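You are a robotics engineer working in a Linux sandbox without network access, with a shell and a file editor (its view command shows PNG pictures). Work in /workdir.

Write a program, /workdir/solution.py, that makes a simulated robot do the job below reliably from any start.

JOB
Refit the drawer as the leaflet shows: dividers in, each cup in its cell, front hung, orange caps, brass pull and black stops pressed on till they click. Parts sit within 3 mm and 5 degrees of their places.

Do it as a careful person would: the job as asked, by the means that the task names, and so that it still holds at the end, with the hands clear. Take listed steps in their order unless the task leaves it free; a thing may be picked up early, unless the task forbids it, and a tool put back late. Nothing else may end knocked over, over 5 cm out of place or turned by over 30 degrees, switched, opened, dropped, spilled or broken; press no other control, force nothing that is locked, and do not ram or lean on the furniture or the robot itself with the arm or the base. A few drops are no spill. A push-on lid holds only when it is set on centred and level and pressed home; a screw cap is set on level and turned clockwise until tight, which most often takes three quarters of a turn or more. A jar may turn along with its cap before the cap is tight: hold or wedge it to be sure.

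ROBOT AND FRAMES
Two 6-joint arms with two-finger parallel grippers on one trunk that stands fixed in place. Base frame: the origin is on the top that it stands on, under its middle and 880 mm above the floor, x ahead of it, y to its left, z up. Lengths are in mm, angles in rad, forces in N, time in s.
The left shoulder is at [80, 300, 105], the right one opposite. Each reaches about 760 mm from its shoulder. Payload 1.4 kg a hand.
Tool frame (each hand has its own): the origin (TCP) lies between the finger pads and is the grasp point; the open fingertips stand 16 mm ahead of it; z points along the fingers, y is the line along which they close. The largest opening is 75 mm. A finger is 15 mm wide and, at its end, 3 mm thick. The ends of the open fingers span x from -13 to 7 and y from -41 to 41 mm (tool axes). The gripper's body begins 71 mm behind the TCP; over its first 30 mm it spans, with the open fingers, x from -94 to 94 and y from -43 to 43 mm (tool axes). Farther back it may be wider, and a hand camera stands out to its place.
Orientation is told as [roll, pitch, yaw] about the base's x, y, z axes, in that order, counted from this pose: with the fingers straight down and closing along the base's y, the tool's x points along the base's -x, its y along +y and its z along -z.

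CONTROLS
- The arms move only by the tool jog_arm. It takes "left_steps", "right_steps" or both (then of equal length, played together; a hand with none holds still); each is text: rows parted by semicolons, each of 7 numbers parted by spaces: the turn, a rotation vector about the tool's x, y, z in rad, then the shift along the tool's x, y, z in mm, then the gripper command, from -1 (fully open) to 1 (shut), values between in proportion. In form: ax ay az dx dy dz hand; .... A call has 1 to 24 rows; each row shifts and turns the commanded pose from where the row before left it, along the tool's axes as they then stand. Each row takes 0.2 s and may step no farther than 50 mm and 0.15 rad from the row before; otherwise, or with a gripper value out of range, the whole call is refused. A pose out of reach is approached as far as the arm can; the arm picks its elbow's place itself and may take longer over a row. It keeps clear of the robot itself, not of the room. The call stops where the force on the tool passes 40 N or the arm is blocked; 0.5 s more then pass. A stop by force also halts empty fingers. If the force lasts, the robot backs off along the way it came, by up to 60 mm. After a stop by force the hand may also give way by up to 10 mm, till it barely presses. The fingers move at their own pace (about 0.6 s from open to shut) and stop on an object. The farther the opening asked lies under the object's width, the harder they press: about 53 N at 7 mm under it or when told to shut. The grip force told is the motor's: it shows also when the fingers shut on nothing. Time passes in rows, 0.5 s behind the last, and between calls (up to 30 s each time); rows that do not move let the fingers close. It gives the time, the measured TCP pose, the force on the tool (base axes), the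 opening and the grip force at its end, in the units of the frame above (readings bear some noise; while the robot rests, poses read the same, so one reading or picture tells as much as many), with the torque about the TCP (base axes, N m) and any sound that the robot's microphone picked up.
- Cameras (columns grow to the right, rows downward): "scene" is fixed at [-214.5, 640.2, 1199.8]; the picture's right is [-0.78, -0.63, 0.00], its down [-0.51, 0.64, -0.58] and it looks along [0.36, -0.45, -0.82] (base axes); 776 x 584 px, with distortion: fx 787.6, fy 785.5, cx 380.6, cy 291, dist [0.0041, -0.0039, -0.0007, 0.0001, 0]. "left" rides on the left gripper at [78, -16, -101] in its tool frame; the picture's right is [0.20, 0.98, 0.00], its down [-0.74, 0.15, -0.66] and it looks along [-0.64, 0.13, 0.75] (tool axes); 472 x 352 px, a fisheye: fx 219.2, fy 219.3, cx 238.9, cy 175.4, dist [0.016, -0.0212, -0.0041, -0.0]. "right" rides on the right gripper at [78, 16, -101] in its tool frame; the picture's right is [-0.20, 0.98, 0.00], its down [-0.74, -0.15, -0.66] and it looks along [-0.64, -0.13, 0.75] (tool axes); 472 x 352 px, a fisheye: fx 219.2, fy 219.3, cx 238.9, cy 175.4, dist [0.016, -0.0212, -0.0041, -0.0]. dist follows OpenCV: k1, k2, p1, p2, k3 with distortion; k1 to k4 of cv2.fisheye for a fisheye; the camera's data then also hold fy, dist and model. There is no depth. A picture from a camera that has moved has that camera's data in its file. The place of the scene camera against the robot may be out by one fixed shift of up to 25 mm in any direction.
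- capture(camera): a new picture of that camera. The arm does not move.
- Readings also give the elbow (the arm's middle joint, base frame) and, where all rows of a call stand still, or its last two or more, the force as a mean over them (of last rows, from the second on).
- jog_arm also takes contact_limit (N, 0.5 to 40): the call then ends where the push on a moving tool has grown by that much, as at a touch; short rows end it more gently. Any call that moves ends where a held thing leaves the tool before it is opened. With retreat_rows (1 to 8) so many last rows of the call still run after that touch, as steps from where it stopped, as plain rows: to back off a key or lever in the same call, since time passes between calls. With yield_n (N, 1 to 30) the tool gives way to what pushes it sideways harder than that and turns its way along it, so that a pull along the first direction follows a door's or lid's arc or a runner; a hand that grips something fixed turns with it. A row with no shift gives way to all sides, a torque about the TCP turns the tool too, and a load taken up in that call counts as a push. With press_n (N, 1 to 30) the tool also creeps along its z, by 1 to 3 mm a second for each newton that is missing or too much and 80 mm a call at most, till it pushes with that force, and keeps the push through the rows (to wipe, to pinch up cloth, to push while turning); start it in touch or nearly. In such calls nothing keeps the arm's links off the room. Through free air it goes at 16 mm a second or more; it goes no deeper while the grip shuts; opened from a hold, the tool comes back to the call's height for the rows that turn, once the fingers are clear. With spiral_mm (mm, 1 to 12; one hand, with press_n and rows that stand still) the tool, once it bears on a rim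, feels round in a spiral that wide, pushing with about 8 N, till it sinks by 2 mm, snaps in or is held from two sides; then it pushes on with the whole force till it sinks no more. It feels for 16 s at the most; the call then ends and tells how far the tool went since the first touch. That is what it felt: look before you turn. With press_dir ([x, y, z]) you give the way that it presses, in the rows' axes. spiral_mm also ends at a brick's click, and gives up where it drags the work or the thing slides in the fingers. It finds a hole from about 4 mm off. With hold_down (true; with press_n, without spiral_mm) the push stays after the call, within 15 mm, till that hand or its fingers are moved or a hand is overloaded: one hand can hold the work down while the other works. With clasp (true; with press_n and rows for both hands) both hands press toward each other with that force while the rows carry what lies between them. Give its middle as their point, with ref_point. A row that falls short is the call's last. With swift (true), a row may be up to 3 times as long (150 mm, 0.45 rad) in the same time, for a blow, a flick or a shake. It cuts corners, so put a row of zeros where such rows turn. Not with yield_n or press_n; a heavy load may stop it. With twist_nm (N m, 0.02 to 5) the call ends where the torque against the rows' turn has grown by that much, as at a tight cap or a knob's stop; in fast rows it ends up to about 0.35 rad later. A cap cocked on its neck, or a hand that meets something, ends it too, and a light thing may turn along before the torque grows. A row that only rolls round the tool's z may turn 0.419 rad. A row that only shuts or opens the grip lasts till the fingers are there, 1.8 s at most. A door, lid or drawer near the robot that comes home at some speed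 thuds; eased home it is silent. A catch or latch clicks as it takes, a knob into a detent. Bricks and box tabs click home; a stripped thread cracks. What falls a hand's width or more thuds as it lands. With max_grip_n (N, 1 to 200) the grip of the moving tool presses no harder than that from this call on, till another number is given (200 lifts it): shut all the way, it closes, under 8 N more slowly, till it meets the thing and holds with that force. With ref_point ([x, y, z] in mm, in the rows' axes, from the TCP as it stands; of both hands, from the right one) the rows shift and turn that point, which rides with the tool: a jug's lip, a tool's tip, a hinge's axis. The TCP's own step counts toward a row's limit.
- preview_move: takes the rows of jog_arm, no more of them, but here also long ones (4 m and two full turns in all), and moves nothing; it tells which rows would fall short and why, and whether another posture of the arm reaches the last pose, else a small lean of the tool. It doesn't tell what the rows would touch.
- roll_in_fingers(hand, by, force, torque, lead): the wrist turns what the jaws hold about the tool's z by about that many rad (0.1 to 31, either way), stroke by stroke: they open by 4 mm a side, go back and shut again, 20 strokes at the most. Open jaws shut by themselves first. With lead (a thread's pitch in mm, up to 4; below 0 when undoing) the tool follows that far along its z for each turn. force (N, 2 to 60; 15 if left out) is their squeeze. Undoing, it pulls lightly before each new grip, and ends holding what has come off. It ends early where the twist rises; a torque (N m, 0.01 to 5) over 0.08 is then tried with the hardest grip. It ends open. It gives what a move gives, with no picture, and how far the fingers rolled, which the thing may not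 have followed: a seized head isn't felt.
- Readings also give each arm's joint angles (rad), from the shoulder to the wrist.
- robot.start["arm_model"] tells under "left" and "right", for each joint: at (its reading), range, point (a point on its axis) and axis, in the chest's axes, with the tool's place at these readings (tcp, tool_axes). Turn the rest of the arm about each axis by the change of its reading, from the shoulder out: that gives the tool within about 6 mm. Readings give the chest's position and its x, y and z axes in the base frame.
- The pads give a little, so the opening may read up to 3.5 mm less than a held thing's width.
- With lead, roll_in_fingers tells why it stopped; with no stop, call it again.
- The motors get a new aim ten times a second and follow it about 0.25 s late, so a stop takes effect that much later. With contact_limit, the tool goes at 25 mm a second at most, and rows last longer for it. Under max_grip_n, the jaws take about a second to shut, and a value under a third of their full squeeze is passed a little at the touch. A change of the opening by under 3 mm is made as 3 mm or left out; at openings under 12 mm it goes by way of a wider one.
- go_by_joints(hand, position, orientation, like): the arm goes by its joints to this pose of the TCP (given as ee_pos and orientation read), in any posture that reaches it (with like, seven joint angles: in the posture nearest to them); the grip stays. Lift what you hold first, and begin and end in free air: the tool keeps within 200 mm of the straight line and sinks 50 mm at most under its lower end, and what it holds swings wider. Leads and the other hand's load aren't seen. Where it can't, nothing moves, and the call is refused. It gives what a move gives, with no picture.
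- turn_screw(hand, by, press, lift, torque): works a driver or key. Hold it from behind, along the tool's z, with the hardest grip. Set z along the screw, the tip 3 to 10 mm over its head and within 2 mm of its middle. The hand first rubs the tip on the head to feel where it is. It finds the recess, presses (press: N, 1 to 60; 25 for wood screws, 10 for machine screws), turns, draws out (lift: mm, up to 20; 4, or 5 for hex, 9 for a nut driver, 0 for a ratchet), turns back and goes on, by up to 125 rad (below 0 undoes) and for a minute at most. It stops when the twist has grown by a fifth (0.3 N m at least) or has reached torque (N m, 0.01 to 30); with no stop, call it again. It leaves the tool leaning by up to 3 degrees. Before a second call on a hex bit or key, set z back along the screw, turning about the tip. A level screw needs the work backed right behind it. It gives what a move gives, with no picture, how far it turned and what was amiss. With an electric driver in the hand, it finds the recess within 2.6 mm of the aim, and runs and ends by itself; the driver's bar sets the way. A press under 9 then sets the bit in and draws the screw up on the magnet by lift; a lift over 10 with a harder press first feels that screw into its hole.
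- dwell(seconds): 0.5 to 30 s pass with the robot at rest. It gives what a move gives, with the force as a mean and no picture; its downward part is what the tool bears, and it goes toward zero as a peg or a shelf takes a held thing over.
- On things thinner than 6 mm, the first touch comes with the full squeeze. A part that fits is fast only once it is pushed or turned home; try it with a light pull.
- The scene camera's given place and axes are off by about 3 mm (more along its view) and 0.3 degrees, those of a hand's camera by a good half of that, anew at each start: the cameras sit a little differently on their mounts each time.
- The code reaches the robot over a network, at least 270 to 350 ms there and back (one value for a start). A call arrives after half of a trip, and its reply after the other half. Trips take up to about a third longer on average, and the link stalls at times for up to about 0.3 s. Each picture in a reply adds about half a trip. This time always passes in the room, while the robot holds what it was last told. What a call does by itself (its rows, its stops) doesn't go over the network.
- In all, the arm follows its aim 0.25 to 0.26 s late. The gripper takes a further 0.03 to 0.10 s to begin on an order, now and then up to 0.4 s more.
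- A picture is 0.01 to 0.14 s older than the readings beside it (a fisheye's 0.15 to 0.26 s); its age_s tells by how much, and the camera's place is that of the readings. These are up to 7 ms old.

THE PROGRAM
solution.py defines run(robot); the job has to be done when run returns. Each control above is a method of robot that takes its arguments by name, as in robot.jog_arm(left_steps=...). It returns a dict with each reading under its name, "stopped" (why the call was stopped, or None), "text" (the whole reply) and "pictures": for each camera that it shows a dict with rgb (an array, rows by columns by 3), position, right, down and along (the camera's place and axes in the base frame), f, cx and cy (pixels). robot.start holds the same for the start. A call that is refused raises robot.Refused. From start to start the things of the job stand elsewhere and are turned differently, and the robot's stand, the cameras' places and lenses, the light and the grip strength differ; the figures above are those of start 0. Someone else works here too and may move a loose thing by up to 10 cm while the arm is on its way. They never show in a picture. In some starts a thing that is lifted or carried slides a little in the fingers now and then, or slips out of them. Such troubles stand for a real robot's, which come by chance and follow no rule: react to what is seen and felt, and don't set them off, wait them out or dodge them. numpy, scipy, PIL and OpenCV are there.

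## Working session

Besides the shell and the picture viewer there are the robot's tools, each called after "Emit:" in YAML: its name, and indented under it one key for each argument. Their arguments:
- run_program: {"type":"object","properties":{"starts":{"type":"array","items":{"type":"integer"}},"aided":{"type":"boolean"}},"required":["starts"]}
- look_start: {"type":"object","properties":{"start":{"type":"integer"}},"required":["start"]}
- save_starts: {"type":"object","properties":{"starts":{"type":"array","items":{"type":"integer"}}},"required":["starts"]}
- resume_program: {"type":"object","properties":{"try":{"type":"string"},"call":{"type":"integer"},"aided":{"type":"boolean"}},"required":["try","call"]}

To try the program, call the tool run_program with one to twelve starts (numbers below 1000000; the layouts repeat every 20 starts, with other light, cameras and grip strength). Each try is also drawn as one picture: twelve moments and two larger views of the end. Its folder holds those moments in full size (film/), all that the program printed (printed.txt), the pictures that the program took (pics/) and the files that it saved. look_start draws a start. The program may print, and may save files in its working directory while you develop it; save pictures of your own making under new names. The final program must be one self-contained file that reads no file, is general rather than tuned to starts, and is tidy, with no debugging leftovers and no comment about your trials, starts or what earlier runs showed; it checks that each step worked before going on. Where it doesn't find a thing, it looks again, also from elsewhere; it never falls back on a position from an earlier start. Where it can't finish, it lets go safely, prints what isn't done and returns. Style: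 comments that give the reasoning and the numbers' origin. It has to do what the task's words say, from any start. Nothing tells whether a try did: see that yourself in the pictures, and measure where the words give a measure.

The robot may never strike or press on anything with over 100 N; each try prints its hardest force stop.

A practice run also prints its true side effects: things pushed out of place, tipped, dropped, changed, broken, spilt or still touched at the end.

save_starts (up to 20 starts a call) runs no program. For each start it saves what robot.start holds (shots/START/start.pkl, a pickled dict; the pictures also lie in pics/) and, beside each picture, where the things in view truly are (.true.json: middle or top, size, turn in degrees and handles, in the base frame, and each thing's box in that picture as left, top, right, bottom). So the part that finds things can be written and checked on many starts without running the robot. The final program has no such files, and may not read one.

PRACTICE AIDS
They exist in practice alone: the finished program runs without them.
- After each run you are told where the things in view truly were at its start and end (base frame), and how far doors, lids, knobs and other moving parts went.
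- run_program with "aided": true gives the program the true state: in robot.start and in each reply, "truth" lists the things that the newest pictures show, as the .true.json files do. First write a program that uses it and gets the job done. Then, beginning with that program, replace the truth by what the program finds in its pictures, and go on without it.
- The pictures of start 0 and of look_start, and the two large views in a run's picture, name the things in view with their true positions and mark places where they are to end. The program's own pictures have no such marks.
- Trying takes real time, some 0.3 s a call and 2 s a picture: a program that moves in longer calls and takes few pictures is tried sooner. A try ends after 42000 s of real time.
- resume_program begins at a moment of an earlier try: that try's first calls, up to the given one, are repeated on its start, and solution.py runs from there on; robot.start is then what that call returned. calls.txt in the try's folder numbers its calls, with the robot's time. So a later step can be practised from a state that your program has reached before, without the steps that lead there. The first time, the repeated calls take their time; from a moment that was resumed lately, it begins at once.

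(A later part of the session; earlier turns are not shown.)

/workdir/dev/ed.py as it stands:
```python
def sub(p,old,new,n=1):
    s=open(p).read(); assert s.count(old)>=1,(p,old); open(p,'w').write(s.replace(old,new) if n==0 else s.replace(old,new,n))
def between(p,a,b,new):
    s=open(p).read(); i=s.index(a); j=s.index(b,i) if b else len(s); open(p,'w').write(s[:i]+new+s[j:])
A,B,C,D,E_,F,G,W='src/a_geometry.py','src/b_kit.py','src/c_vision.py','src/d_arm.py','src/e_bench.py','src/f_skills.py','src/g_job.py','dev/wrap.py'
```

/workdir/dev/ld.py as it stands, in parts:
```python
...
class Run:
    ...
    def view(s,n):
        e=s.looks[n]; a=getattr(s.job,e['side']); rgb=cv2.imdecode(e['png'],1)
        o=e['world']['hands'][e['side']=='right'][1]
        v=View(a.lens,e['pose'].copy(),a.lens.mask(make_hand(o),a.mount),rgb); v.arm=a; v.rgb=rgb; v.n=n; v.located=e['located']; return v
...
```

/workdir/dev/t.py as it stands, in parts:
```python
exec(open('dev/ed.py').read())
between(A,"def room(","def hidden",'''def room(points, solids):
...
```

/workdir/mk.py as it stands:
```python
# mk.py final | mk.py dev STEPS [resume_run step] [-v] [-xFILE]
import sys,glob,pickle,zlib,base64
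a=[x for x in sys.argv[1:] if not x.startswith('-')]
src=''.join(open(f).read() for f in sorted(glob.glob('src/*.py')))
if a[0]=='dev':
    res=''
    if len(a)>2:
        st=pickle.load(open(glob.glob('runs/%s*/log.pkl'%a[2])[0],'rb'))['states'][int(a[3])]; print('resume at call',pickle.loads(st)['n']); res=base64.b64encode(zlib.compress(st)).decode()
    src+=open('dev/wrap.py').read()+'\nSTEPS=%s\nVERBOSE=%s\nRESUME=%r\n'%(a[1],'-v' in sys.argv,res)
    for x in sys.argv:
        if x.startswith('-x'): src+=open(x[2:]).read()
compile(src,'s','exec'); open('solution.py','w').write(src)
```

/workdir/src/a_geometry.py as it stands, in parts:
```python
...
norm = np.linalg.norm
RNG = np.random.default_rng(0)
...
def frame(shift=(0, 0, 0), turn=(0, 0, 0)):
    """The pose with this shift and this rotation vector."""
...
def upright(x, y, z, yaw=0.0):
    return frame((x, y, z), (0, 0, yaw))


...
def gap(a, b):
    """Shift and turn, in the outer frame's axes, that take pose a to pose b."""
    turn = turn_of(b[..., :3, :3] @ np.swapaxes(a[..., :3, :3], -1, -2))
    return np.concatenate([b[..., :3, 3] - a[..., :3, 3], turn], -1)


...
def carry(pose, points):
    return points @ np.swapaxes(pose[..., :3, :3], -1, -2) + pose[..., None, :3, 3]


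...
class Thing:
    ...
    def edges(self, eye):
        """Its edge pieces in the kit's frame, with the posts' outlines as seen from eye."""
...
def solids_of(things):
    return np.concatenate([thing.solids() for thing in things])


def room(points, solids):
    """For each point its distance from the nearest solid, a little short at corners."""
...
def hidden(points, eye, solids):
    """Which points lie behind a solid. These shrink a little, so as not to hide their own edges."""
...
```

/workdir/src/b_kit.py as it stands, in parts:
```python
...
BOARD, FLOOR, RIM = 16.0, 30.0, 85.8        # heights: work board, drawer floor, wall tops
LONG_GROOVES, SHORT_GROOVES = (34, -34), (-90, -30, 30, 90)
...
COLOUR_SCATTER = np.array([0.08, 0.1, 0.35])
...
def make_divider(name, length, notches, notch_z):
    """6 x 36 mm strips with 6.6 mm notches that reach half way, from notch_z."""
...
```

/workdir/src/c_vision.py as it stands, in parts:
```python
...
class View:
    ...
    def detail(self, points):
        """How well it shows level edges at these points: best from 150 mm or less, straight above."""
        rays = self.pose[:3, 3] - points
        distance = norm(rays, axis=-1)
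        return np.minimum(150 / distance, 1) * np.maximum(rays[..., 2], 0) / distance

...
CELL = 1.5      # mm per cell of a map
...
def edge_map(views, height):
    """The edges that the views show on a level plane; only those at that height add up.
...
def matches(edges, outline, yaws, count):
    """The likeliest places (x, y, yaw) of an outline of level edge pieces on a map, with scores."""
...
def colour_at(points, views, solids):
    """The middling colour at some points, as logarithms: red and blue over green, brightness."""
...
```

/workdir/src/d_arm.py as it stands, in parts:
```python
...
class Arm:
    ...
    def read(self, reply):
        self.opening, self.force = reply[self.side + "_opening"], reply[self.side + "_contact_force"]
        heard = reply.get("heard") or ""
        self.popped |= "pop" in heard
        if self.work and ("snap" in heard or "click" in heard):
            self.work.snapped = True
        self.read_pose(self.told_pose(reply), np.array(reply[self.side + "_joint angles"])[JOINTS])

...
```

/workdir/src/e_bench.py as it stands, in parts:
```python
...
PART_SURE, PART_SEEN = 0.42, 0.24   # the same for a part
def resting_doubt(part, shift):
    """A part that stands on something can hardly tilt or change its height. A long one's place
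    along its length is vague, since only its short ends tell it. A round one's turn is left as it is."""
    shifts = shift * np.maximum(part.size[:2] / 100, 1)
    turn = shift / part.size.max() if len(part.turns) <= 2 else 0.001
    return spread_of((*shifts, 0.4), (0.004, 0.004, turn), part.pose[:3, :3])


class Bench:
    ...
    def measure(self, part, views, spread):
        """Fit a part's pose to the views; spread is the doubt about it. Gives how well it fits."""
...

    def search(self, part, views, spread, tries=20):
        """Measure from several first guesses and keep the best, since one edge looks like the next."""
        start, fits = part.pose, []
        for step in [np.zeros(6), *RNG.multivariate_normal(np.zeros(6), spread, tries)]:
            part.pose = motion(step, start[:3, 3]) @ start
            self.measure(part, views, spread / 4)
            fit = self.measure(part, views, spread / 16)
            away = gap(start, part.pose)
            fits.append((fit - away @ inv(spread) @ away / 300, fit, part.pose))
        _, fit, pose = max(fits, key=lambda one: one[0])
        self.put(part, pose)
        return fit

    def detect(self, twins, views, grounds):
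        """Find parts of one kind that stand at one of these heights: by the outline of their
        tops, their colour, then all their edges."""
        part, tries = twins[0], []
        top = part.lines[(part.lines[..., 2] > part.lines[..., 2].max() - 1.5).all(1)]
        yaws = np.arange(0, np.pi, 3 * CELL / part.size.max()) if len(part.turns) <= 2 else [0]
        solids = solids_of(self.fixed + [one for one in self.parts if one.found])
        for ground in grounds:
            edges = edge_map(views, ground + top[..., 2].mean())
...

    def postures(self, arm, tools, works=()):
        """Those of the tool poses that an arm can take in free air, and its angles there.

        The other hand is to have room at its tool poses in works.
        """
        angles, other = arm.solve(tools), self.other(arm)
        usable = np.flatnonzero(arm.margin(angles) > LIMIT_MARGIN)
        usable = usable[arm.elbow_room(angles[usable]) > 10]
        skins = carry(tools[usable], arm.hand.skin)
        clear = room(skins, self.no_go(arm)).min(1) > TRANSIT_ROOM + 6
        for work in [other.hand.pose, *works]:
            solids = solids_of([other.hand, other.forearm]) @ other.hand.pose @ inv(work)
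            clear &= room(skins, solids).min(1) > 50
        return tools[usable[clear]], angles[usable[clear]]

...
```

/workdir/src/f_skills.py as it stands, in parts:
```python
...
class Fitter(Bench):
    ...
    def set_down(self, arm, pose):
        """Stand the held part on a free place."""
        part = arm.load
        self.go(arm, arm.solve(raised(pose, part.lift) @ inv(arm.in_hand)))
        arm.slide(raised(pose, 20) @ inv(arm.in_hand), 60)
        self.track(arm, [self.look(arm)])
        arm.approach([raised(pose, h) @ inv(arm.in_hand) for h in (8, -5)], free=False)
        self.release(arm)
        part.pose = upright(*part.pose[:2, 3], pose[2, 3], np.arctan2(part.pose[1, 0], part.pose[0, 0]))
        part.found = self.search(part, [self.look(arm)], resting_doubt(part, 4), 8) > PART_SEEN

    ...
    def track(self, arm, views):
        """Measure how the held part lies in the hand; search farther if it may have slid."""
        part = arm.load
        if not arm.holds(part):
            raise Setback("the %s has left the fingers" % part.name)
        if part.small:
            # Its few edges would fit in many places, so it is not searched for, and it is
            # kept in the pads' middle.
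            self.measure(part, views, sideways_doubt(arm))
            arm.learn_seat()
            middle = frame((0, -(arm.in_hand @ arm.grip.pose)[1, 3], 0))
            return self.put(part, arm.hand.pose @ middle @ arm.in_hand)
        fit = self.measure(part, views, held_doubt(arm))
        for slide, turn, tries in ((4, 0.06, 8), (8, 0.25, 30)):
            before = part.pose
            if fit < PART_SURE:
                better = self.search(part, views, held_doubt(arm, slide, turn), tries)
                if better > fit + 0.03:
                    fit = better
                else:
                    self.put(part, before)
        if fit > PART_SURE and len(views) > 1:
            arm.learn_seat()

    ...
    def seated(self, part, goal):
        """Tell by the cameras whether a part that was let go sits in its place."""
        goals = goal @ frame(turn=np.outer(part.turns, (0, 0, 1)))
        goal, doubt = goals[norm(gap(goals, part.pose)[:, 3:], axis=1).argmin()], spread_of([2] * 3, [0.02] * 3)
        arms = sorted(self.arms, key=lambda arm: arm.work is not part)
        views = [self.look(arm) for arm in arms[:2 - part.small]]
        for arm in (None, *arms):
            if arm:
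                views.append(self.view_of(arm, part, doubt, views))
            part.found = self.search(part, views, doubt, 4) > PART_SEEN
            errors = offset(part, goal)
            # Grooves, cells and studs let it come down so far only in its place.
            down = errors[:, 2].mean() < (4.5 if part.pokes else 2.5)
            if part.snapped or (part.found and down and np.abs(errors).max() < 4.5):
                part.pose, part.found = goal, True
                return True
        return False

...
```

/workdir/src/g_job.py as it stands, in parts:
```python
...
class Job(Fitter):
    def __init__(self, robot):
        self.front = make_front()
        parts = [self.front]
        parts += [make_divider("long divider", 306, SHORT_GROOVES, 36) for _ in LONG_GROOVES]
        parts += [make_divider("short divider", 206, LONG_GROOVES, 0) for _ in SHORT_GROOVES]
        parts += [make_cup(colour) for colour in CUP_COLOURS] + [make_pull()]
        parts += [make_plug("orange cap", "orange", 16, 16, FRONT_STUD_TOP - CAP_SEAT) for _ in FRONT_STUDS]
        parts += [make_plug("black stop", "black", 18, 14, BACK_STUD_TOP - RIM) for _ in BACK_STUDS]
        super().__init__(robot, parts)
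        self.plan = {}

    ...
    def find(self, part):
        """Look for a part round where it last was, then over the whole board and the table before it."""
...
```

View /workdir/v/a.png

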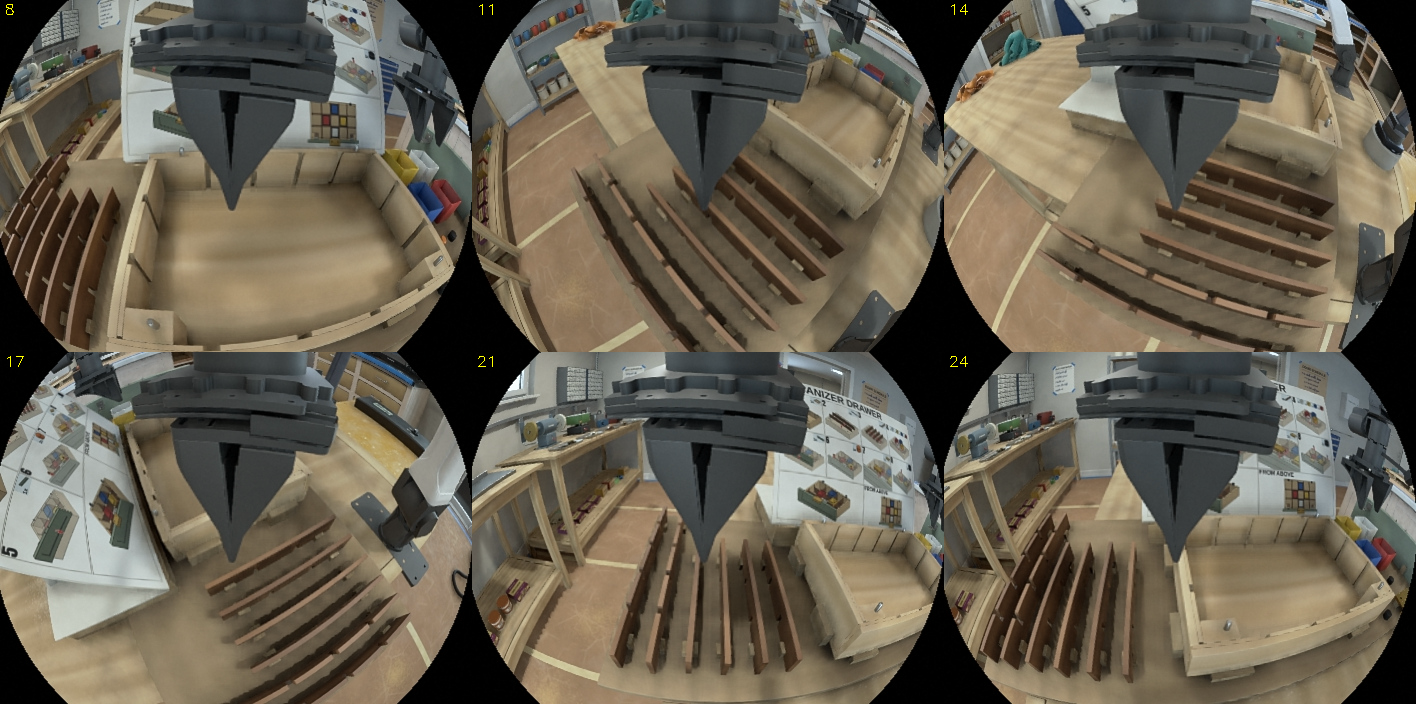

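```bash
cd /workdir && cat > /tmp/p3.py <<'E'
exec(open('dev/ed.py').read())
between(E_,"    def detect(self, twins, views, grounds):","    def postures(",'''    def hunches(self, part, views, ground, count):
        """Where such a part may stand at this height: by the outline of its top, its colour,
        then all its edges. Each is a merit, the fit's share in that, a pose and the views of it."""
        top = part.lines[(part.lines[..., 2] > part.lines[..., 2].max() - 1.5).all(1)]
        yaws = np.arange(0, np.pi, 3 * CELL / part.size.max()) if len(part.turns) <= 2 else [0]
        solids = solids_of(self.fixed + [one for one in self.parts if one.found])
        for x, y, yaw, score in matches(edge_map(views, ground + top[..., 2].mean()), top, yaws, count):
            ways = []
            for flip in (0, np.pi) if len(part.turns) == 1 else (0,):
                part.pose = upright(x, y, ground, yaw + flip)
                patches = carry(part.pose, part.patches)
                near = [view for view in views if view.detail(patches).mean() > 0.15]
                strangeness = norm((colour_at(patches, near, solids) - part.colour) / COLOUR_SCATTER)
                borne = room(carry(part.pose, part.marks * (0.5, 0.5, 0)), solids).max() < max(part.stands) + 1
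                if strangeness < 3.5 and borne and room(patches, solids).min() > 0:
                    self.measure(part, near, resting_doubt(part, 4))
                    fit = self.measure(part, near, resting_doubt(part, 1))
                    ways.append((part.evidence, fit + score / 2 - strangeness / 50, fit, part.pose, near))
            # Which way round it stands is told by the count of its edges that are found, not by
            # their share: the wrong way round, those that don't fit may be hidden.
            if ways:
                yield max(ways, key=lambda way: way[0])[1:]

    def detect(self, twins, views, grounds):
        """Find parts of one kind that stand at one of these heights, the plainest first."""
        hunches = [hunch for ground in grounds for hunch in self.hunches(twins[0], views, ground, 20 + 8 * len(twins))]
        for part in twins:
            solids, finds = solids_of(self.fixed + [one for one in self.parts if one.found]), []
            hunches = [hunch for hunch in hunches if room(carry(hunch[2], part.patches), solids).min() > 3]
            for merit, rough, part.pose, near in sorted(hunches, key=lambda hunch: -hunch[0])[:5]:
                fit = self.search(part, near, resting_doubt(part, 4), 10)
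                if fit > PART_SEEN:
                    finds.append((merit - rough + fit, part.pose))
            if finds:
                part.pose = max(finds, key=lambda find: find[0])[1]
                part.found = part.known = True

''')
sub(G,'''        parts += [make_divider("long divider", 306, SHORT_GROOVES, 36) for _ in LONG_GROOVES]
        parts += [make_divider("short divider", 206, LONG_GROOVES, 0) for _ in SHORT_GROOVES]
''','''        parts += [make_divider("short divider", 206, LONG_GROOVES, 0) for _ in SHORT_GROOVES]
        parts += [make_divider("long divider", 306, SHORT_GROOVES, 36) for _ in LONG_GROOVES]
''')
sub(E_,'''"""Where such a part may stand at this height: by the outline of its top, its colour,
        then all its edges. Each is a merit, the fit's share in that, a pose and the views of it."""''','''"""Where such a part may stand at this height: by the outline of its top, its colour, then
        all its edges. Gives for each place its merit, the edges' fit, the pose and the views of it."""''')
E
python3 /tmp/p3.py; cat > dev/det.py <<'E'
exec(open('/workdir/dev/ld.py').read())
for name in sys.argv[1:]:
    r=Run(name); job=r.job; views=[r.view(n) for n in list(r.looks)[:14]]; t=time.time()
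    st=pickle.loads(r.states[1])['parts']; T=[d[0] for d in st]; T[0]=upright(43,-410.5,18,np.pi/2)
    for a in job.arms: a.hand.pose=frame((0,0,5000)); a.forearm.pose=frame((0,0,5000))
    line=''
    for nm in dict.fromkeys(p.name for p in job.parts):
        tw=[p for p in job.parts if p.name==nm]; job.detect(tw,views,BOARD+np.array(tw[0].stands))
        def err(p): return min(norm(e[:3])+abs(e[5])*20*(len(p.turns)<=2) for Q in T for tn in p.turns for e in [gap(Q@upright(0,0,0,tn),p.pose)])
        line+=' | %s %.1f'%(nm.split()[0][:3],max(err(p) if p.found else 999 for p in tw))
    print(name[-2:],'%.0fs'%(time.time()-t),line,flush=True)
E
export OMP_NUM_THREADS=1; (timeout 560 python3 dev/det.py 025_start6{6,6,6,4,3} > /tmp/a.txt 2>&1 &) ; timeout 560 python3 dev/det.py 025_start{70,71,73,72,62} 2>&1 | cut -c1-250; sleep 15; cat /tmp/a.txt
```

```text
70 76s  | fro 1.2 | sho 0.2 | lon 0.2 | red 0.1 | blu 0.2 | yel 1.7 | whi 0.0 | bra 0.2 | ora 0.1 | bla 0.0
71 83s  | fro 1.0 | sho 0.5 | lon 0.1 | red 0.5 | blu 0.1 | yel 0.1 | whi 0.2 | bra 0.1 | ora 0.2 | bla 0.0
73 83s  | fro 1.2 | sho 0.3 | lon 0.2 | red 0.1 | blu 0.3 | yel 0.1 | whi 0.5 | bra 0.2 | ora 0.1 | bla 0.0
72 83s  | fro 2.8 | sho 0.1 | lon 0.3 | red 0.4 | blu 0.3 | yel 0.8 | whi 0.6 | bra 0.1 | ora 0.4 | bla 0.8
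62 80s  | fro 2.0 | sho 0.2 | lon 0.2 | red 0.1 | blu 0.1 | yel 0.4 | whi 3.9 | bra 0.1 | ora 0.2 | bla 0.1
66 89s  | fro 0.9 | sho 0.3 | lon 0.3 | red 0.2 | blu 0.3 | yel 0.4 | whi 0.2 | bra 0.1 | ora 0.1 | bla 0.1
66 84s  | fro 0.9 | sho 0.4 | lon 0.2 | red 0.2 | blu 0.3 | yel 0.2 | whi 0.2 | bra 0.1 | ora 0.2 | bla 0.0
66 85s  | fro 0.9 | sho 0.3 | lon 60.5 | red 0.2 | blu 0.3 | yel 0.4 | whi 0.2 | bra 0.1 | ora 0.1 | bla 0.0
64 75s  | fro 1.8 | sho 0.5 | lon 0.1 | red 0.2 | blu 0.3 | yel 0.3 | whi 0.4 | bra 0.1 | ora 0.0 | bla 0.1
63 77s  | fro 1.8 | sho 0.4 | lon 0.4 | red 0.2 | blu 0.1 | yel 0.6 | whi 0.2 | bra 0.2 | ora 0.3 | bla 0.0
```

```bash
cd /workdir && cat > /tmp/v.py <<'E'
exec(open('/workdir/dev/ld.py').read())
r=Run('025_start66'); job=r.job; views=[r.view(n) for n in list(r.looks)[:14]]
for a in job.arms: a.hand.pose=frame((0,0,5000)); a.forearm.pose=frame((0,0,5000))
st=pickle.loads(r.states[1])['parts']
for p,d in zip(job.parts[1:5],st[3:7]): p.pose=d[0]; p.found=True
part=job.parts[5]
top = part.lines[(part.lines[..., 2] > part.lines[..., 2].max() - 1.5).all(1)]
yaws = np.arange(0, np.pi, 3 * CELL / part.size.max())
print([('%.0f %.0f %.2f %.2f'%(x+297,y,yaw,s)) for x,y,yaw,s in matches(edge_map(views,52),top,yaws,36) if y>380])
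for k in range(2):
    H=[h for h in job.hunches(part,views,16,36) if h[2][1,3]>380]
    print(['%.2f %.2f (%.0f %.0f)'%(h[0],h[1],h[2][0,3]+297,h[2][1,3]) for h in H])
near=H[0][3]
for x in (33,-27,93):
    part.pose=upright(x,408,16); print(x+297,[round(job.measure(part,near,resting_doubt(part,1)),2) for _ in range(2)],part.evidence)
E
python3 /tmp/v.py
```

```text
['329 402 0.00 0.43', '268 402 0.00 0.35', '389 402 0.01 0.35']
['0.50 0.32 (329 402)', '0.45 0.31 (263 402)', '0.44 0.30 (384 402)']
['0.46 0.28 (354 402)', '0.45 0.31 (263 402)', '0.44 0.30 (384 402)']
330 [np.float64(0.49), np.float64(0.49)] 28.22298250239693
270 [np.float64(0.41), np.float64(0.41)] 18.239639427238195
390 [np.float64(0.4), np.float64(0.4)] 22.82806675936316
```

```bash
cd /workdir && cat > /tmp/p4.py <<'E'
exec(open('dev/ed.py').read())
sub(E_,"""        for step in [np.zeros(6), *RNG.multivariate_normal(np.zeros(6), spread, tries)]:
""","""        sizes, axes = np.linalg.eigh(spread[:3, :3])
        sideways = np.pad((1.5 * np.sqrt(sizes) * axes).T[1:], ((0, 0), (0, 3)))
        for step in [np.zeros(6), *sideways, *-sideways, *RNG.multivariate_normal(np.zeros(6), spread, tries)]:
""")
sub(E_,"tries=20):","tries=16):")
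sub(E_,"""                part.pose = upright(x, y, ground, yaw + flip)
                patches = carry(part.pose, part.patches)
""","""                part.pose = pose = upright(x, y, ground, yaw + flip)
                patches = carry(pose, part.patches)
""")
sub(E_,"room(carry(part.pose, part.marks * (0.5, 0.5, 0)), solids)","room(carry(pose, part.marks * (0.5, 0.5, 0)), solids)")
sub(E_,"strangeness / 50, fit, part.pose, near))","strangeness / 50, fit, pose, near))")
sub(E_,"resting_doubt(part, 4), 10)","resting_doubt(part, 4), 6)")
sub(E_,"""            hunches = [hunch for hunch in hunches if room(carry(hunch[2], part.patches), solids).min() > 3]
""","""            hunches = [hunch for hunch in hunches if room(carry(hunch[2], part.patches), solids).min() > 4]
""")
sub(E_,"""                if fit > PART_SEEN:
                    finds""","""                if fit > PART_SEEN and room(carry(part.pose, part.patches), solids).min() > 3:
                    finds""")
sub(F,"resting_doubt(part, 4), 8)","resting_doubt(part, 4), 4)")
sub(F,"(4, 0.06, 8), (8, 0.25, 30)","(4, 0.06, 4), (8, 0.25, 26)")
sub(F,"self.search(part, views, doubt, 4)","self.search(part, views, doubt, 2)")
E
python3 /tmp/p4.py; export OMP_NUM_THREADS=1; (timeout 560 python3 dev/det.py 025_start6{6,6,6,6,5} > /tmp/a.txt 2>&1 &) ; timeout 560 python3 dev/det.py 025_start{70,71,73,72,62} 2>&1 | cut -c1-250; sleep 25; cat /tmp/a.txt
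```

```text
70 75s  | fro 1.4 | sho 0.4 | lon 0.7 | red 0.7 | blu 0.2 | yel 0.8 | whi 0.2 | bra 0.2 | ora 0.2 | bla 0.1
71 80s  | fro 1.2 | sho 0.5 | lon 0.7 | red 0.2 | blu 0.4 | yel 0.2 | whi 0.2 | bra 0.1 | ora 0.1 | bla 0.1
73 78s  | fro 1.2 | sho 0.5 | lon 0.3 | red 0.4 | blu 0.5 | yel 0.3 | whi 0.7 | bra 0.3 | ora 0.6 | bla 0.2
72 76s  | fro 2.7 | sho 0.3 | lon 0.8 | red 0.6 | blu 0.6 | yel 0.7 | whi 4.9 | bra 0.2 | ora 0.8 | bla 0.6
62 79s  | fro 1.9 | sho 0.5 | lon 1.1 | red 0.8 | blu 1.9 | yel 1.3 | whi 1.5 | bra 0.4 | ora 0.4 | bla 0.9
66 82s  | fro 1.1 | sho 0.3 | lon 1.0 | red 0.3 | blu 0.4 | yel 0.2 | whi 0.5 | bra 0.3 | ora 0.1 | bla 0.4
66 82s  | fro 1.1 | sho 0.3 | lon 0.7 | red 0.5 | blu 0.4 | yel 0.4 | whi 0.5 | bra 0.3 | ora 0.1 | bla 0.2
66 81s  | fro 1.1 | sho 0.3 | lon 0.7 | red 0.4 | blu 0.4 | yel 0.4 | whi 0.5 | bra 0.5 | ora 0.1 | bla 0.3
66 80s  | fro 1.2 | sho 0.3 | lon 0.7 | red 0.3 | blu 0.4 | yel 0.3 | whi 0.5 | bra 0.3 | ora 0.1 | bla 0.3
65 79s  | fro 2.7 | sho 0.6 | lon 0.6 | red 0.5 | blu 0.8 | yel 4.3 | whi 1.1 | bra 0.4 | ora 0.5 | bla 0.2
```

```bash
cd /workdir && python3 mk.py dev 'range(17)'
```

```text
(no output)
```

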